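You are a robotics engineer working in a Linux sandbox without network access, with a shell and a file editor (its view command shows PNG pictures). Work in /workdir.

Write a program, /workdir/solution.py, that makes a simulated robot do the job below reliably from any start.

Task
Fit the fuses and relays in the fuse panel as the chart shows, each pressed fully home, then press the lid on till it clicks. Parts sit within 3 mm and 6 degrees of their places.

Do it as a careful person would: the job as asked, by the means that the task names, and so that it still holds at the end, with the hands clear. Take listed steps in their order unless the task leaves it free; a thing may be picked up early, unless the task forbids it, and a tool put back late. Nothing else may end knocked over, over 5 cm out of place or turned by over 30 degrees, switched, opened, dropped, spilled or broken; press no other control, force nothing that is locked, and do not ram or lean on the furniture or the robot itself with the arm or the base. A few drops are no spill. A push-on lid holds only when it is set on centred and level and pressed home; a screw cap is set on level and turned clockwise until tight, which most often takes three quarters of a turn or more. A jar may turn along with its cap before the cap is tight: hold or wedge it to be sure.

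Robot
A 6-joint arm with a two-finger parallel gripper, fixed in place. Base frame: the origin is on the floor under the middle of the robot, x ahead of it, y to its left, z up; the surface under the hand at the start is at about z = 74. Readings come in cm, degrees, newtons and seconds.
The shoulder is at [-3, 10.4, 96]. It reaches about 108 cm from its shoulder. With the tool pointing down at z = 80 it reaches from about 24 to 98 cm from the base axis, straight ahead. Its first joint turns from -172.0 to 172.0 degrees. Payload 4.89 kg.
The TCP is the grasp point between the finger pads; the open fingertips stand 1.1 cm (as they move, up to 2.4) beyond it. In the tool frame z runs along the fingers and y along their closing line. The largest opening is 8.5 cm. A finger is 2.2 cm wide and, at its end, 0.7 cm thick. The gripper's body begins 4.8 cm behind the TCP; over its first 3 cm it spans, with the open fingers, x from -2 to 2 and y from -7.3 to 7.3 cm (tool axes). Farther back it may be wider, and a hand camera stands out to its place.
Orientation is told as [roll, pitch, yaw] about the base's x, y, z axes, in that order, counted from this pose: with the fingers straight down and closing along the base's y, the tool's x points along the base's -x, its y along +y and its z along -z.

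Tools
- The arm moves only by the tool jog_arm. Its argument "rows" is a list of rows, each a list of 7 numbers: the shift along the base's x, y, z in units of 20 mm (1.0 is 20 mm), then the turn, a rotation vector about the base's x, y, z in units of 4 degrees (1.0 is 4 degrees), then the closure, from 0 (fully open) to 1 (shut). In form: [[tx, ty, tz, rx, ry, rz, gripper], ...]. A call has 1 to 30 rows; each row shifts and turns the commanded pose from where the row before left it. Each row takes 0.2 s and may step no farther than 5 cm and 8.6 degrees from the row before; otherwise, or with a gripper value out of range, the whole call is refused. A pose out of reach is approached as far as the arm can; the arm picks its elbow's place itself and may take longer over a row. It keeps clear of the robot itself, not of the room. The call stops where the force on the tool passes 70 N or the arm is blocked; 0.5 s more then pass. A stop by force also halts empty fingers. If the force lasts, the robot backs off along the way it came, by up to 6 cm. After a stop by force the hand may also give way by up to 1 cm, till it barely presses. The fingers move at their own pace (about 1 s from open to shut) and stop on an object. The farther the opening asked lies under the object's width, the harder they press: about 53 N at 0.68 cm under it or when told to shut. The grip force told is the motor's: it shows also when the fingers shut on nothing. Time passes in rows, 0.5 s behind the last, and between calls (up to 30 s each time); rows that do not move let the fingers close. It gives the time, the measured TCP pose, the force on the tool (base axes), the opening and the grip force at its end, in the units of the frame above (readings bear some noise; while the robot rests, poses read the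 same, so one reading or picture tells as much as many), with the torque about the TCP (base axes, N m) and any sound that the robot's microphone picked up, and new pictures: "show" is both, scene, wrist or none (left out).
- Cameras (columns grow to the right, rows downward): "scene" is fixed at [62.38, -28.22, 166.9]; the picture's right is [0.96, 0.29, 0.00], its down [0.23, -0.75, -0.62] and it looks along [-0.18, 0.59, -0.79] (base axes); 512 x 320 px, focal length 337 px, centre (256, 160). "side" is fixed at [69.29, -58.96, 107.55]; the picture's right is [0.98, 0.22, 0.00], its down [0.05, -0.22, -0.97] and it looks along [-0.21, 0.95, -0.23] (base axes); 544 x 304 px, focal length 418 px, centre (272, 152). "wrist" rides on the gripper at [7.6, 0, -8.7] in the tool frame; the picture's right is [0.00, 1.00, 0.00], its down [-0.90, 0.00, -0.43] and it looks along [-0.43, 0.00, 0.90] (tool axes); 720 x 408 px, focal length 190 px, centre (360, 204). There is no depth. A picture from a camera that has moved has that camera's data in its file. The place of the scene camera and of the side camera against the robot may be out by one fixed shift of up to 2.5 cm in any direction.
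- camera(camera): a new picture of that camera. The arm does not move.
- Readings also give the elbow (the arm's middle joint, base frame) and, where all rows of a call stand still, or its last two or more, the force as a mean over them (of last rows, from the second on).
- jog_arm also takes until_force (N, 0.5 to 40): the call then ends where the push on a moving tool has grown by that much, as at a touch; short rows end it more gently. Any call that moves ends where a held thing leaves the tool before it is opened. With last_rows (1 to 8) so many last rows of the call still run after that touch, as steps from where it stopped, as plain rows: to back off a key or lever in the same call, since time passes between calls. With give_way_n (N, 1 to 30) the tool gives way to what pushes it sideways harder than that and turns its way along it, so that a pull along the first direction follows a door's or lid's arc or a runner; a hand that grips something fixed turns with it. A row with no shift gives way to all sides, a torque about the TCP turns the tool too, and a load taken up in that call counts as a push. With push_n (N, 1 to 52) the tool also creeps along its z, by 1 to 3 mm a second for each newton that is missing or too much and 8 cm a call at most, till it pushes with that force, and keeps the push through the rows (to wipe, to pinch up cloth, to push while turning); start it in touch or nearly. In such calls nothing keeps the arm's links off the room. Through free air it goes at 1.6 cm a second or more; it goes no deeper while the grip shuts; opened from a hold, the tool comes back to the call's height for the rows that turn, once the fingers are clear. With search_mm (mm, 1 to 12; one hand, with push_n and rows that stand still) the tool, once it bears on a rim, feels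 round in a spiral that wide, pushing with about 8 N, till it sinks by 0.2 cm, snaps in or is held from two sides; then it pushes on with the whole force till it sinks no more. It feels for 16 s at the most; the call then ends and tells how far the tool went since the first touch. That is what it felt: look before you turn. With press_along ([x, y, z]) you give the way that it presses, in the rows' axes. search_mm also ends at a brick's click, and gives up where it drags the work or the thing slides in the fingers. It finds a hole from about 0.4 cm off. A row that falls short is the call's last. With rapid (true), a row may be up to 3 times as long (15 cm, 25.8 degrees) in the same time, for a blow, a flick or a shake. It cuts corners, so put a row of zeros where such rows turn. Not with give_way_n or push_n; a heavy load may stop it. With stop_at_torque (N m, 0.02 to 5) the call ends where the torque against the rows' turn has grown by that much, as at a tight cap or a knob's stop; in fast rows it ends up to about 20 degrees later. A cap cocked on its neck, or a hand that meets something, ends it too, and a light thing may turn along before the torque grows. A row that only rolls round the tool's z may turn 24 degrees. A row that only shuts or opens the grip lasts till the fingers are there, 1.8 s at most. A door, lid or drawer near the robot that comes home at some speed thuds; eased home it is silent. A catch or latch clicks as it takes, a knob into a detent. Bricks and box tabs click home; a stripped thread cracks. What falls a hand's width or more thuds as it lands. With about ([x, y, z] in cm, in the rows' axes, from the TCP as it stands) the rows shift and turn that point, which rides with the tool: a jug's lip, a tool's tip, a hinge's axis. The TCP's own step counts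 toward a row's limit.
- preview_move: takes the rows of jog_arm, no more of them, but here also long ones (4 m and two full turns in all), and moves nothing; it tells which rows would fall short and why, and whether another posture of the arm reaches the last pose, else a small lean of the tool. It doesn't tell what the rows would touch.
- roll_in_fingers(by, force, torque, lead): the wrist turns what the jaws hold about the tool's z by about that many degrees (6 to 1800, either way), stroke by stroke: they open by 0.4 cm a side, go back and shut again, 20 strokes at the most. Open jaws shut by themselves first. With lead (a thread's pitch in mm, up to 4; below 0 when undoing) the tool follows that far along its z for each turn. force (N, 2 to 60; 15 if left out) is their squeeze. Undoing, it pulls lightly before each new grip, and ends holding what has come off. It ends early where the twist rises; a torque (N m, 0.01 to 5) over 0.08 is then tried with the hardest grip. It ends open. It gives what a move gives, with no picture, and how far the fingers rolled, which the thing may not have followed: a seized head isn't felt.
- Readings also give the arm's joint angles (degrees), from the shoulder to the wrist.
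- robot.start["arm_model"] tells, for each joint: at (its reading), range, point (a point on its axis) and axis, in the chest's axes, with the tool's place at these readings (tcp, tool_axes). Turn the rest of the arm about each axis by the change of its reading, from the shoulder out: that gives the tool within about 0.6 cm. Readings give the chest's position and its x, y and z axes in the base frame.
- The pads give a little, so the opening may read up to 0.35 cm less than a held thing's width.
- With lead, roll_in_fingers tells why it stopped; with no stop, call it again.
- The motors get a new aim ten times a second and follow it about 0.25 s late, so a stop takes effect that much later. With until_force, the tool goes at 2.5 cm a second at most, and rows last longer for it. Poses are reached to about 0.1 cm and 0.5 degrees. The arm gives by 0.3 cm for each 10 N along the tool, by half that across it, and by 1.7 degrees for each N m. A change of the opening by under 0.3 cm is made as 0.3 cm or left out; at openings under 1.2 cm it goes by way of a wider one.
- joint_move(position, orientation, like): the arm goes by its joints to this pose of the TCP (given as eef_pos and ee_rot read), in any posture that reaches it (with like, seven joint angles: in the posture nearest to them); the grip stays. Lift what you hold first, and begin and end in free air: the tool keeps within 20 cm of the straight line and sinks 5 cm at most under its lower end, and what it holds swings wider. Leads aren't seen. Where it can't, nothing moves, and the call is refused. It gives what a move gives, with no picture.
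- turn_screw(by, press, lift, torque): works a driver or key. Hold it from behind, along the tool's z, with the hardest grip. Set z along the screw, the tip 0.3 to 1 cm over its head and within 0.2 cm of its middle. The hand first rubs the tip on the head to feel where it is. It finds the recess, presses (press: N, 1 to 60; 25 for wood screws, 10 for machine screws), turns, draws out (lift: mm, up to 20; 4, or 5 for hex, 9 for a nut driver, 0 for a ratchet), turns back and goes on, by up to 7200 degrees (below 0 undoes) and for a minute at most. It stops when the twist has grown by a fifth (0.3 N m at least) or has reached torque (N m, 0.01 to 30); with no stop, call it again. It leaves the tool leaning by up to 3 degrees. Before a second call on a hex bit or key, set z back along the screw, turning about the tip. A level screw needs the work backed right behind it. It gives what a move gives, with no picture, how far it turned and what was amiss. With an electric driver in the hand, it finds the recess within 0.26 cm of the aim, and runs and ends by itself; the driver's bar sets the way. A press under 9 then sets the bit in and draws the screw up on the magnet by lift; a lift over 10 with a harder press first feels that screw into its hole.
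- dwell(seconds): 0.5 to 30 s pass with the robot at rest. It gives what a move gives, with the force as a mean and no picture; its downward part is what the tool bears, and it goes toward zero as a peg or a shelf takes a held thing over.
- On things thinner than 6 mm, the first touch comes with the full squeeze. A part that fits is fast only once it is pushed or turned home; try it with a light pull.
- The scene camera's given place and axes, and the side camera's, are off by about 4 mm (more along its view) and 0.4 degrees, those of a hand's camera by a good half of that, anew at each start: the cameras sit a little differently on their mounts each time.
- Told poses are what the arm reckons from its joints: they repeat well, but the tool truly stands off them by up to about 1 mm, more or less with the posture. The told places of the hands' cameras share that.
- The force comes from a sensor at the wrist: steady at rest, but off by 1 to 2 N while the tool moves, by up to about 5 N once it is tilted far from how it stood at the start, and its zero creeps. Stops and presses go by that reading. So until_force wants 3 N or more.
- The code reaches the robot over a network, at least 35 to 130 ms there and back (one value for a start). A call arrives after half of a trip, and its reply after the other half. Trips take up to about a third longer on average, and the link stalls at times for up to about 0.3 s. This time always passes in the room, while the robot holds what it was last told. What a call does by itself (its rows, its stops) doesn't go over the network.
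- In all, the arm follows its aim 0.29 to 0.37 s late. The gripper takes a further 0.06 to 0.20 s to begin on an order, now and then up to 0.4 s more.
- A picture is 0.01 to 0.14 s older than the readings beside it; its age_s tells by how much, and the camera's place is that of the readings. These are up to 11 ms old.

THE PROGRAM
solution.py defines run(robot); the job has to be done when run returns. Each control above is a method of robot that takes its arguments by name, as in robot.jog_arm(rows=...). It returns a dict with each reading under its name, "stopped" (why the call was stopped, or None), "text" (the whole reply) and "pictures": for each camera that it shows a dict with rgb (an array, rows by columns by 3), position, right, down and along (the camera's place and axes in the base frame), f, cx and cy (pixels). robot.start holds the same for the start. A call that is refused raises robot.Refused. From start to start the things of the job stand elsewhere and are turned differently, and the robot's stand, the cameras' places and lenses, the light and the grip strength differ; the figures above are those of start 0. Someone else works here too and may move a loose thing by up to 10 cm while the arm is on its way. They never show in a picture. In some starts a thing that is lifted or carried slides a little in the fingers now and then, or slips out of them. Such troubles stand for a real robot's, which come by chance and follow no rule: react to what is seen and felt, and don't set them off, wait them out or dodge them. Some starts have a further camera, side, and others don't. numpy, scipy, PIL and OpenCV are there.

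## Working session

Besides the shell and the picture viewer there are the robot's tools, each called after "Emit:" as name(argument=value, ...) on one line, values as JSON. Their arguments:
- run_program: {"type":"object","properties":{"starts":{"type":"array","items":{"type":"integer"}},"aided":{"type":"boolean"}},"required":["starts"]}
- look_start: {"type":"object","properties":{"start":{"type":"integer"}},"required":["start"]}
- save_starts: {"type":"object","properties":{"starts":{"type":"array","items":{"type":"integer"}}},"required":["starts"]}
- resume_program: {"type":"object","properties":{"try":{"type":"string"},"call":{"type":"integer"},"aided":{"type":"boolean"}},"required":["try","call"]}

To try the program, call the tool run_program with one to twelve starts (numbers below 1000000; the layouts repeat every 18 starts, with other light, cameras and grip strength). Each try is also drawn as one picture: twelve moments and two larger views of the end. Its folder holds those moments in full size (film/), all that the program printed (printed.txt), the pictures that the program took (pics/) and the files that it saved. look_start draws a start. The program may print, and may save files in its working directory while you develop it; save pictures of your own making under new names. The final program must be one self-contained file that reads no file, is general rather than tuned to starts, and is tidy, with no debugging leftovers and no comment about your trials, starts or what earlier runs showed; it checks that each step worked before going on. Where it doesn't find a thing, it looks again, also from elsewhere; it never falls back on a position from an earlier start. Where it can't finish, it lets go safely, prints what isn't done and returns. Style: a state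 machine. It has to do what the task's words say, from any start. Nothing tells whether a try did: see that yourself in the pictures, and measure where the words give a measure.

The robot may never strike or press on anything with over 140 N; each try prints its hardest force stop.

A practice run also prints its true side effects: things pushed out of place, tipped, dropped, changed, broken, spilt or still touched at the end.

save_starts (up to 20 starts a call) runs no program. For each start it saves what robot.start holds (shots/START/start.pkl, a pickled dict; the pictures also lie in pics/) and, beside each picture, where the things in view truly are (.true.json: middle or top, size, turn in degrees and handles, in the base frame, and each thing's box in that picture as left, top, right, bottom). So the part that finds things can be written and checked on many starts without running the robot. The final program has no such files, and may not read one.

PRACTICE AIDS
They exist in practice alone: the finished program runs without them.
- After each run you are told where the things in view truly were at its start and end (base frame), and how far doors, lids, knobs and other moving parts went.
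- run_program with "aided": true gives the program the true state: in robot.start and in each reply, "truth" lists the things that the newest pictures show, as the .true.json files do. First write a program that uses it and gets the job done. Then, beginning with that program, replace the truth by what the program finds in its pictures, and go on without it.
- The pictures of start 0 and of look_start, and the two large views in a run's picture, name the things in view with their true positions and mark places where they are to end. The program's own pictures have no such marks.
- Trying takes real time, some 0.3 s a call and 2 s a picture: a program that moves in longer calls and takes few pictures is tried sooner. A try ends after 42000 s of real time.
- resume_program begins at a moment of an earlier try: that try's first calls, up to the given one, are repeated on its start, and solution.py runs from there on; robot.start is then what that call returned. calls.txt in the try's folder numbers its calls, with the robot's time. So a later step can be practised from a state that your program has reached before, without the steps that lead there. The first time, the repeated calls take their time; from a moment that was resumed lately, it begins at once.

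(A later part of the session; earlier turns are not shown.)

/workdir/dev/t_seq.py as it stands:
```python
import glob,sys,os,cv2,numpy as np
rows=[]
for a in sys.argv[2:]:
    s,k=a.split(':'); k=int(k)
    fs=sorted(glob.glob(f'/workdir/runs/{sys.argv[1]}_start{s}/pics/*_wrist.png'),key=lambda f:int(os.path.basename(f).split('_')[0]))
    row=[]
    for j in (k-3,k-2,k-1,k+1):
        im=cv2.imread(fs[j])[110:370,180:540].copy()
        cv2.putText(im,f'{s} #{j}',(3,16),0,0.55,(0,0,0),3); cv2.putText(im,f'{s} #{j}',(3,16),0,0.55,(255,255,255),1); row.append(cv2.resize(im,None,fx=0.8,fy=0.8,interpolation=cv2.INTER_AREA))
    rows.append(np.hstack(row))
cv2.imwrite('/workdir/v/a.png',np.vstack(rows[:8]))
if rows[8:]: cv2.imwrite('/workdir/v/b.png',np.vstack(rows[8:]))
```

View /workdir/v/a.png

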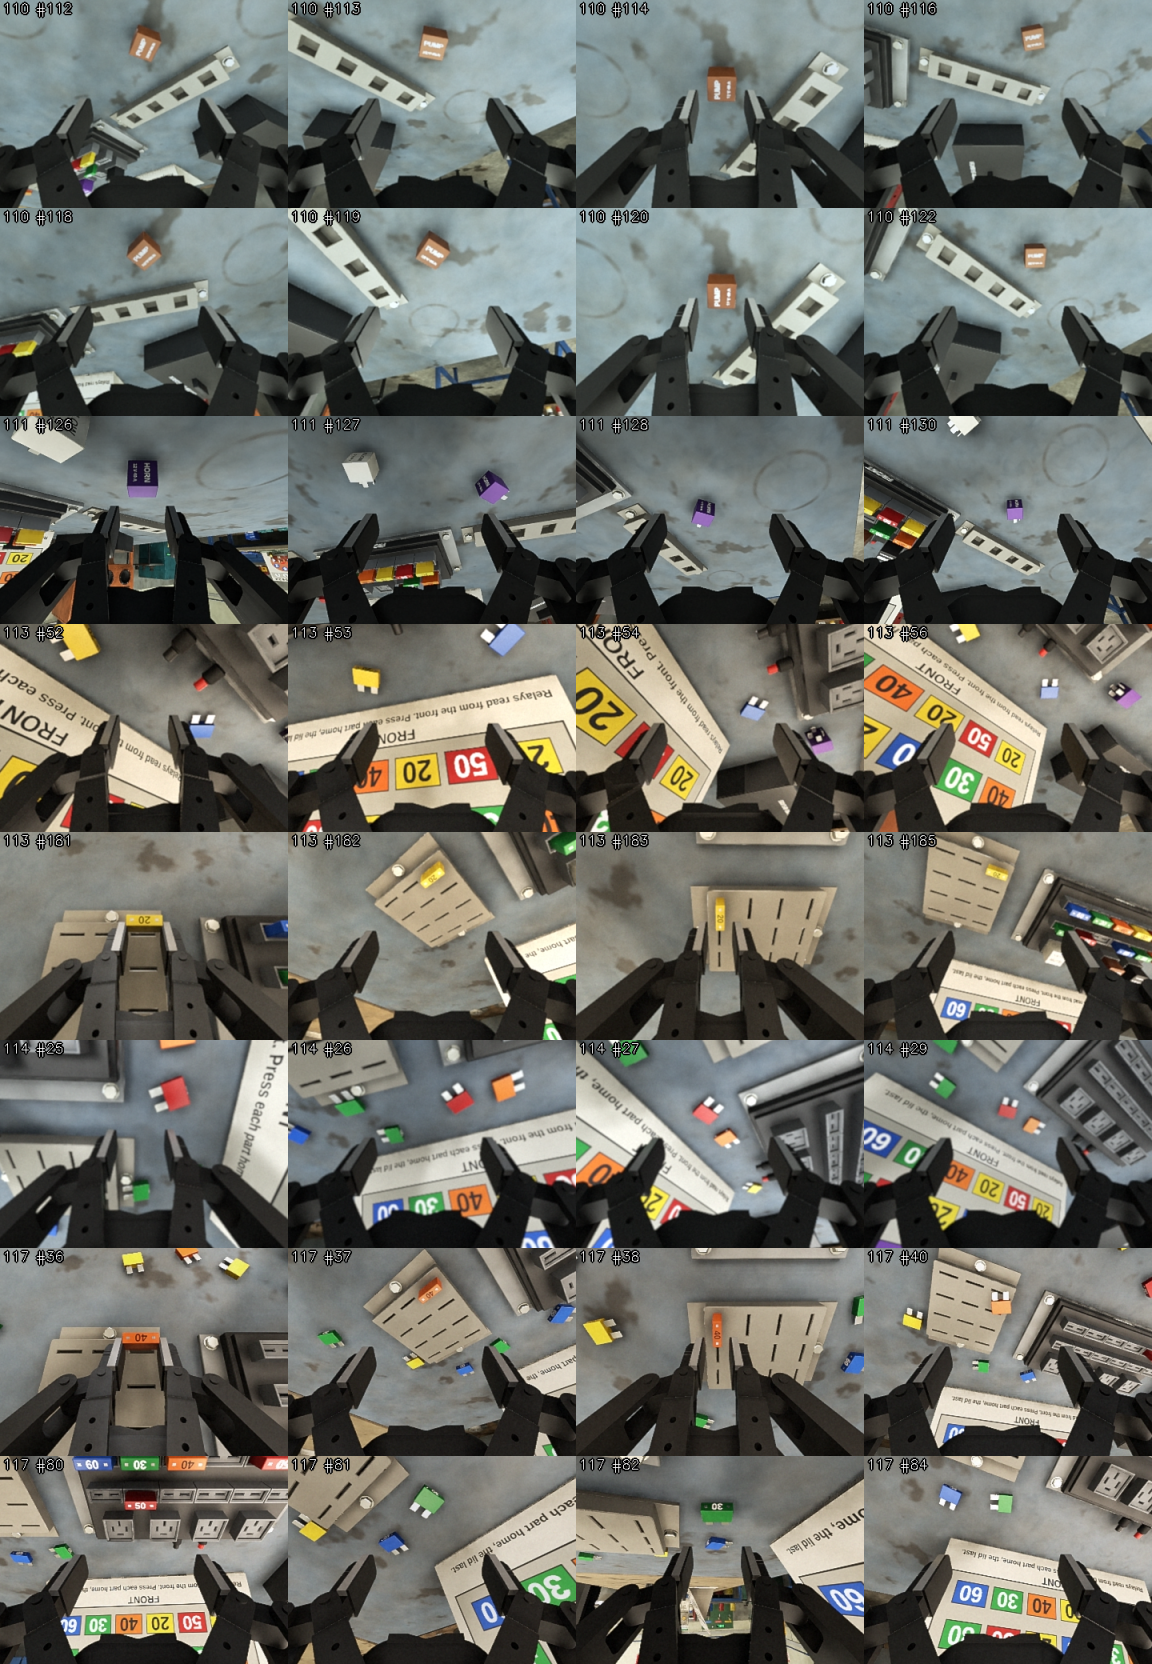

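View /workdir/v/b.png

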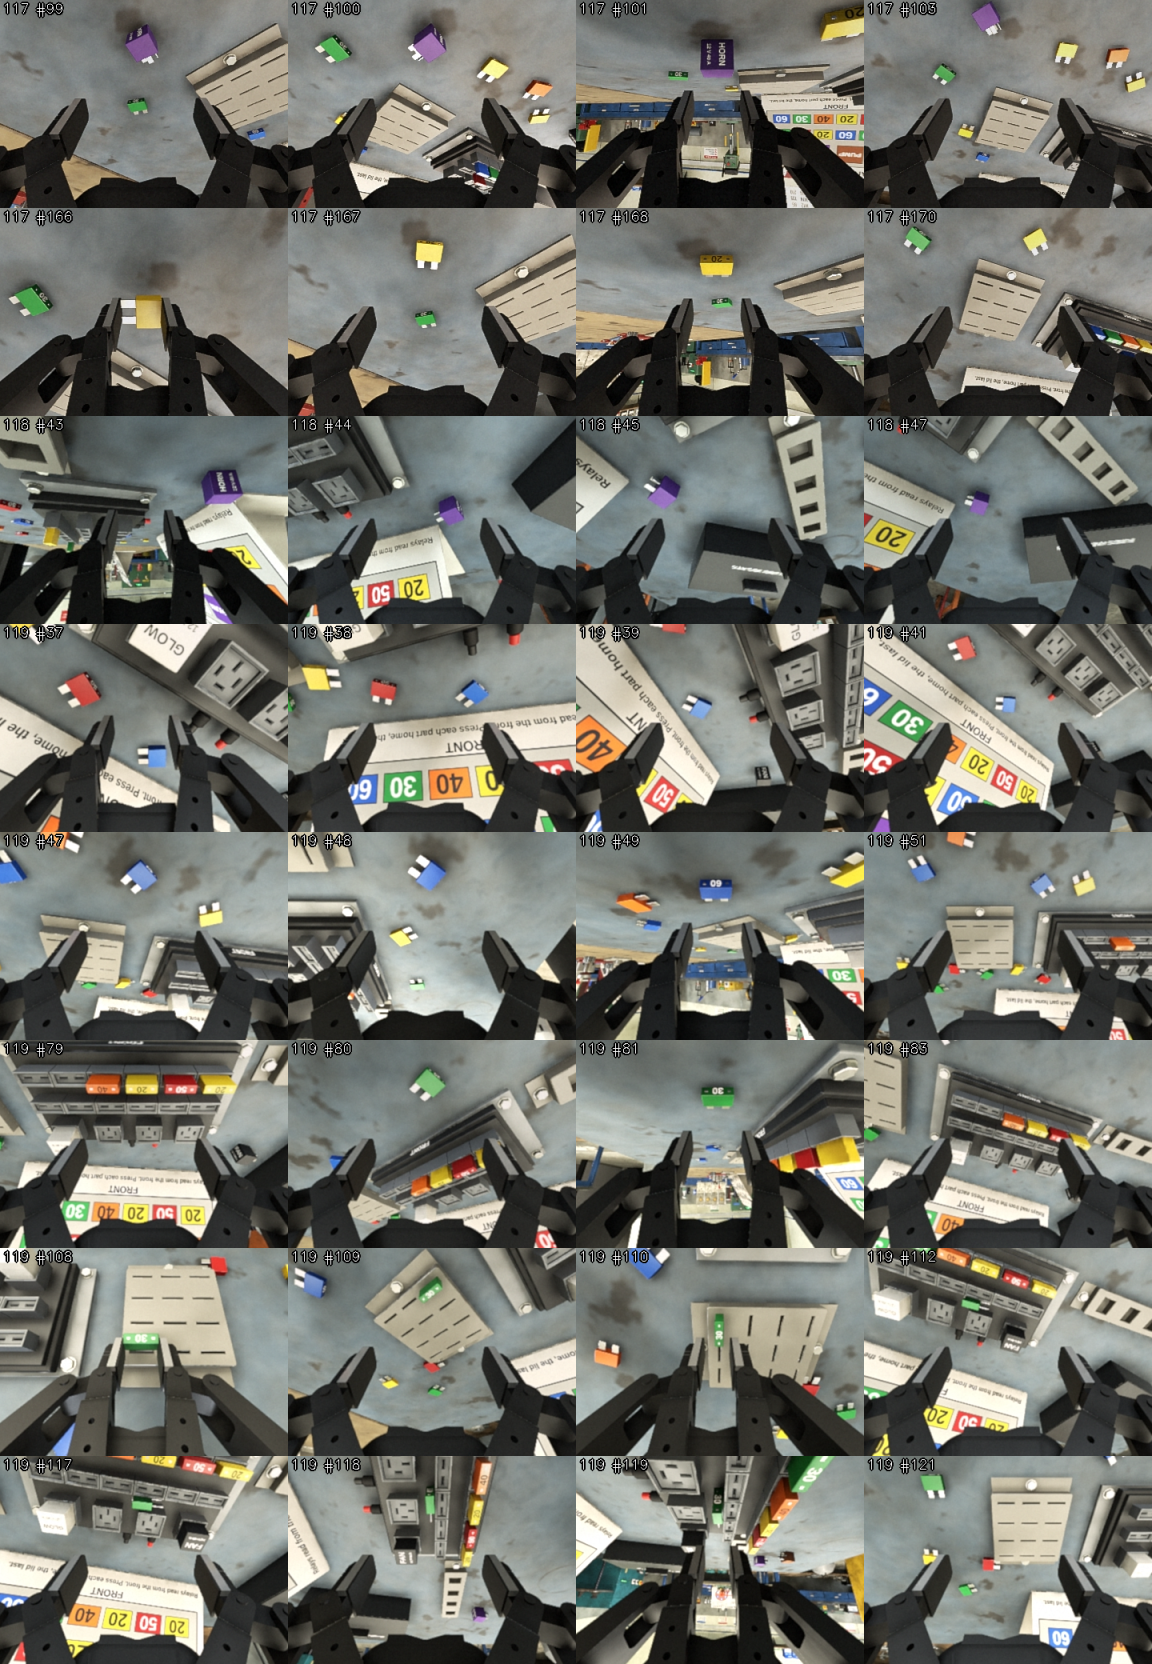

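```bash
cd /workdir && for d in runs/023_start* runs/024_start*; do echo "== $d"; cat $d/printed.txt | head -20; done; ls runs/024_start110; head -30 runs/024_start110/calls.txt
```

```text
== runs/023_start100
All fuses and relays are in their sockets and the lid is on.
== runs/023_start101
All fuses and relays are in their sockets and the lid is on.
== runs/023_start102
All fuses and relays are in their sockets and the lid is on.
== runs/023_start103
All fuses and relays are in their sockets and the lid is on.
== runs/023_start104
All fuses and relays are in their sockets and the lid is on.
== runs/023_start105
All fuses and relays are in their sockets and the lid is on.
== runs/023_start106
All fuses and relays are in their sockets and the lid is on.
== runs/023_start107
All fuses and relays are in their sockets and the lid is on.
== runs/023_start108
All fuses and relays are in their sockets and the lid is on.
== runs/023_start109
All fuses and relays are in their sockets and the lid is on.
== runs/024_start110
All fuses and relays are in their sockets and the lid is on.
== runs/024_start111
All fuses and relays are in their sockets and the lid is on.
== runs/024_start112
All fuses and relays are in their sockets and the lid is on.
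== runs/024_start113
All fuses and relays are in their sockets and the lid is on.
== runs/024_start114
All fuses and relays are in their sockets and the lid is on.
== runs/024_start115
All fuses and relays are in their sockets and the lid is on.
== runs/024_start116
All fuses and relays are in their sockets and the lid is on.
== runs/024_start117
All fuses and relays are in their sockets and the lid is on.
== runs/024_start118
All fuses and relays are in their sockets and the lid is on.
== runs/024_start119
All fuses and relays are in their sockets and the lid is on.
calls.txt
film
film.png
pics
printed.txt
solution.py
1 4.0 s jog_arm
2 4.1 s camera
3 7.8 s jog_arm
4 7.9 s camera
5 11.6 s jog_arm
6 11.7 s camera
7 28.5 s jog_arm
8 28.6 s camera
9 32.3 s jog_arm
10 32.4 s camera
11 38.3 s jog_arm
12 38.4 s camera
13 41.7 s jog_arm
14 41.8 s camera
15 46.5 s jog_arm
16 46.6 s camera
17 49.7 s jog_arm
18 49.8 s camera
19 53.7 s jog_arm
20 53.8 s camera
21 71.6 s jog_arm
22 71.8 s camera
23 75.4 s jog_arm
24 75.5 s camera
25 81.1 s jog_arm
26 81.2 s camera
27 84.7 s jog_arm
28 84.8 s camera
29 88.3 s jog_arm
30 88.4 s camera
```

```bash
cd /workdir && python3 dev/t_seq.py 024 110:20 110:23 110:27 114:21 114:24 && for d in runs/023_start* runs/024_start*; do cmp -s $d/solution.py solution.py && echo -n "same " || echo -n "DIFF:$d "; done; echo; grep -nE "open\(|imread|imwrite|pickle|truth|np\.load|np\.save" solution.py | head
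```

```text
same same same same same same same same same same same same same same same same same same same same 
```

View /workdir/v/a.png

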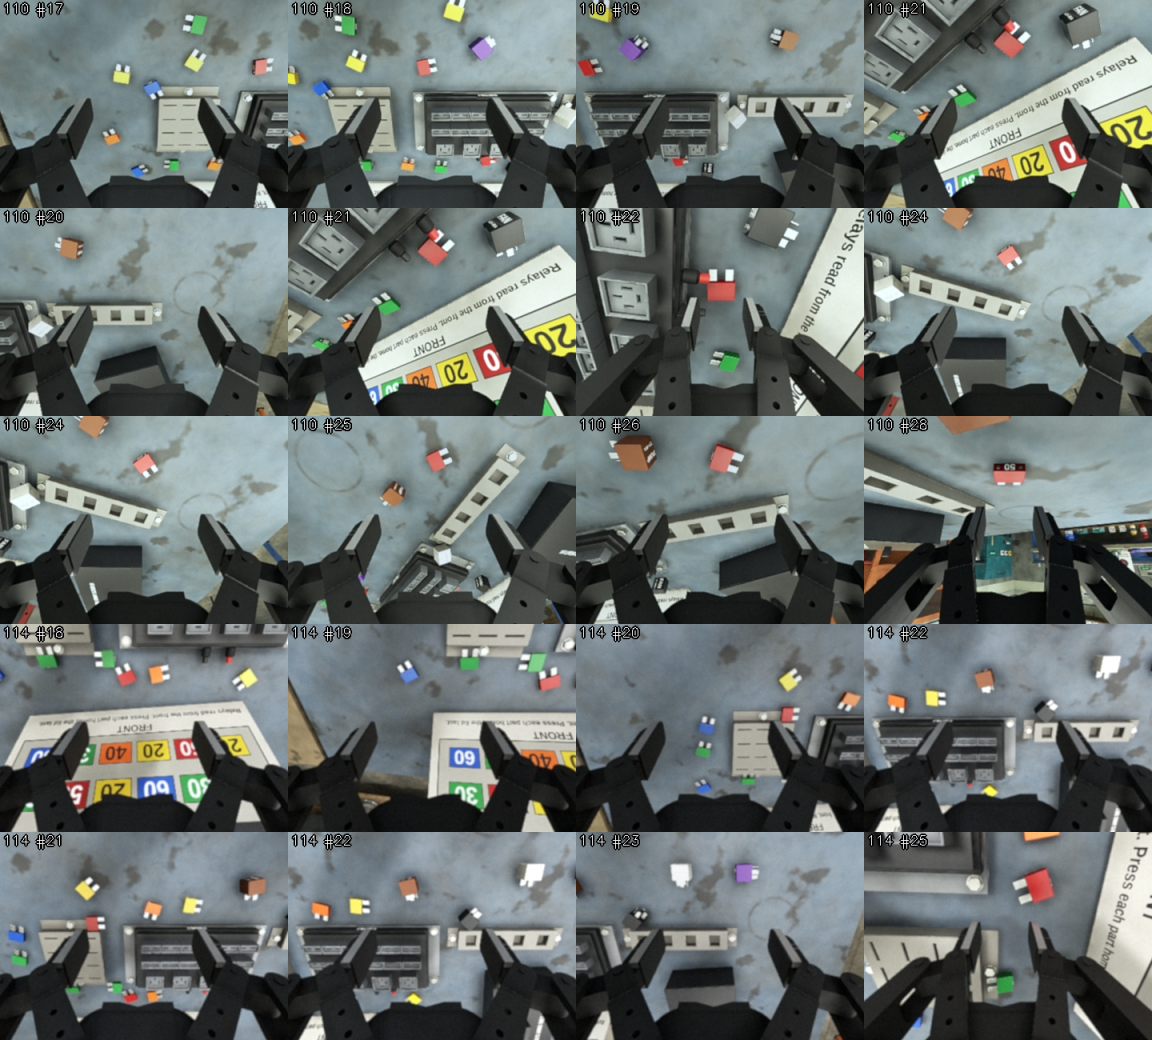

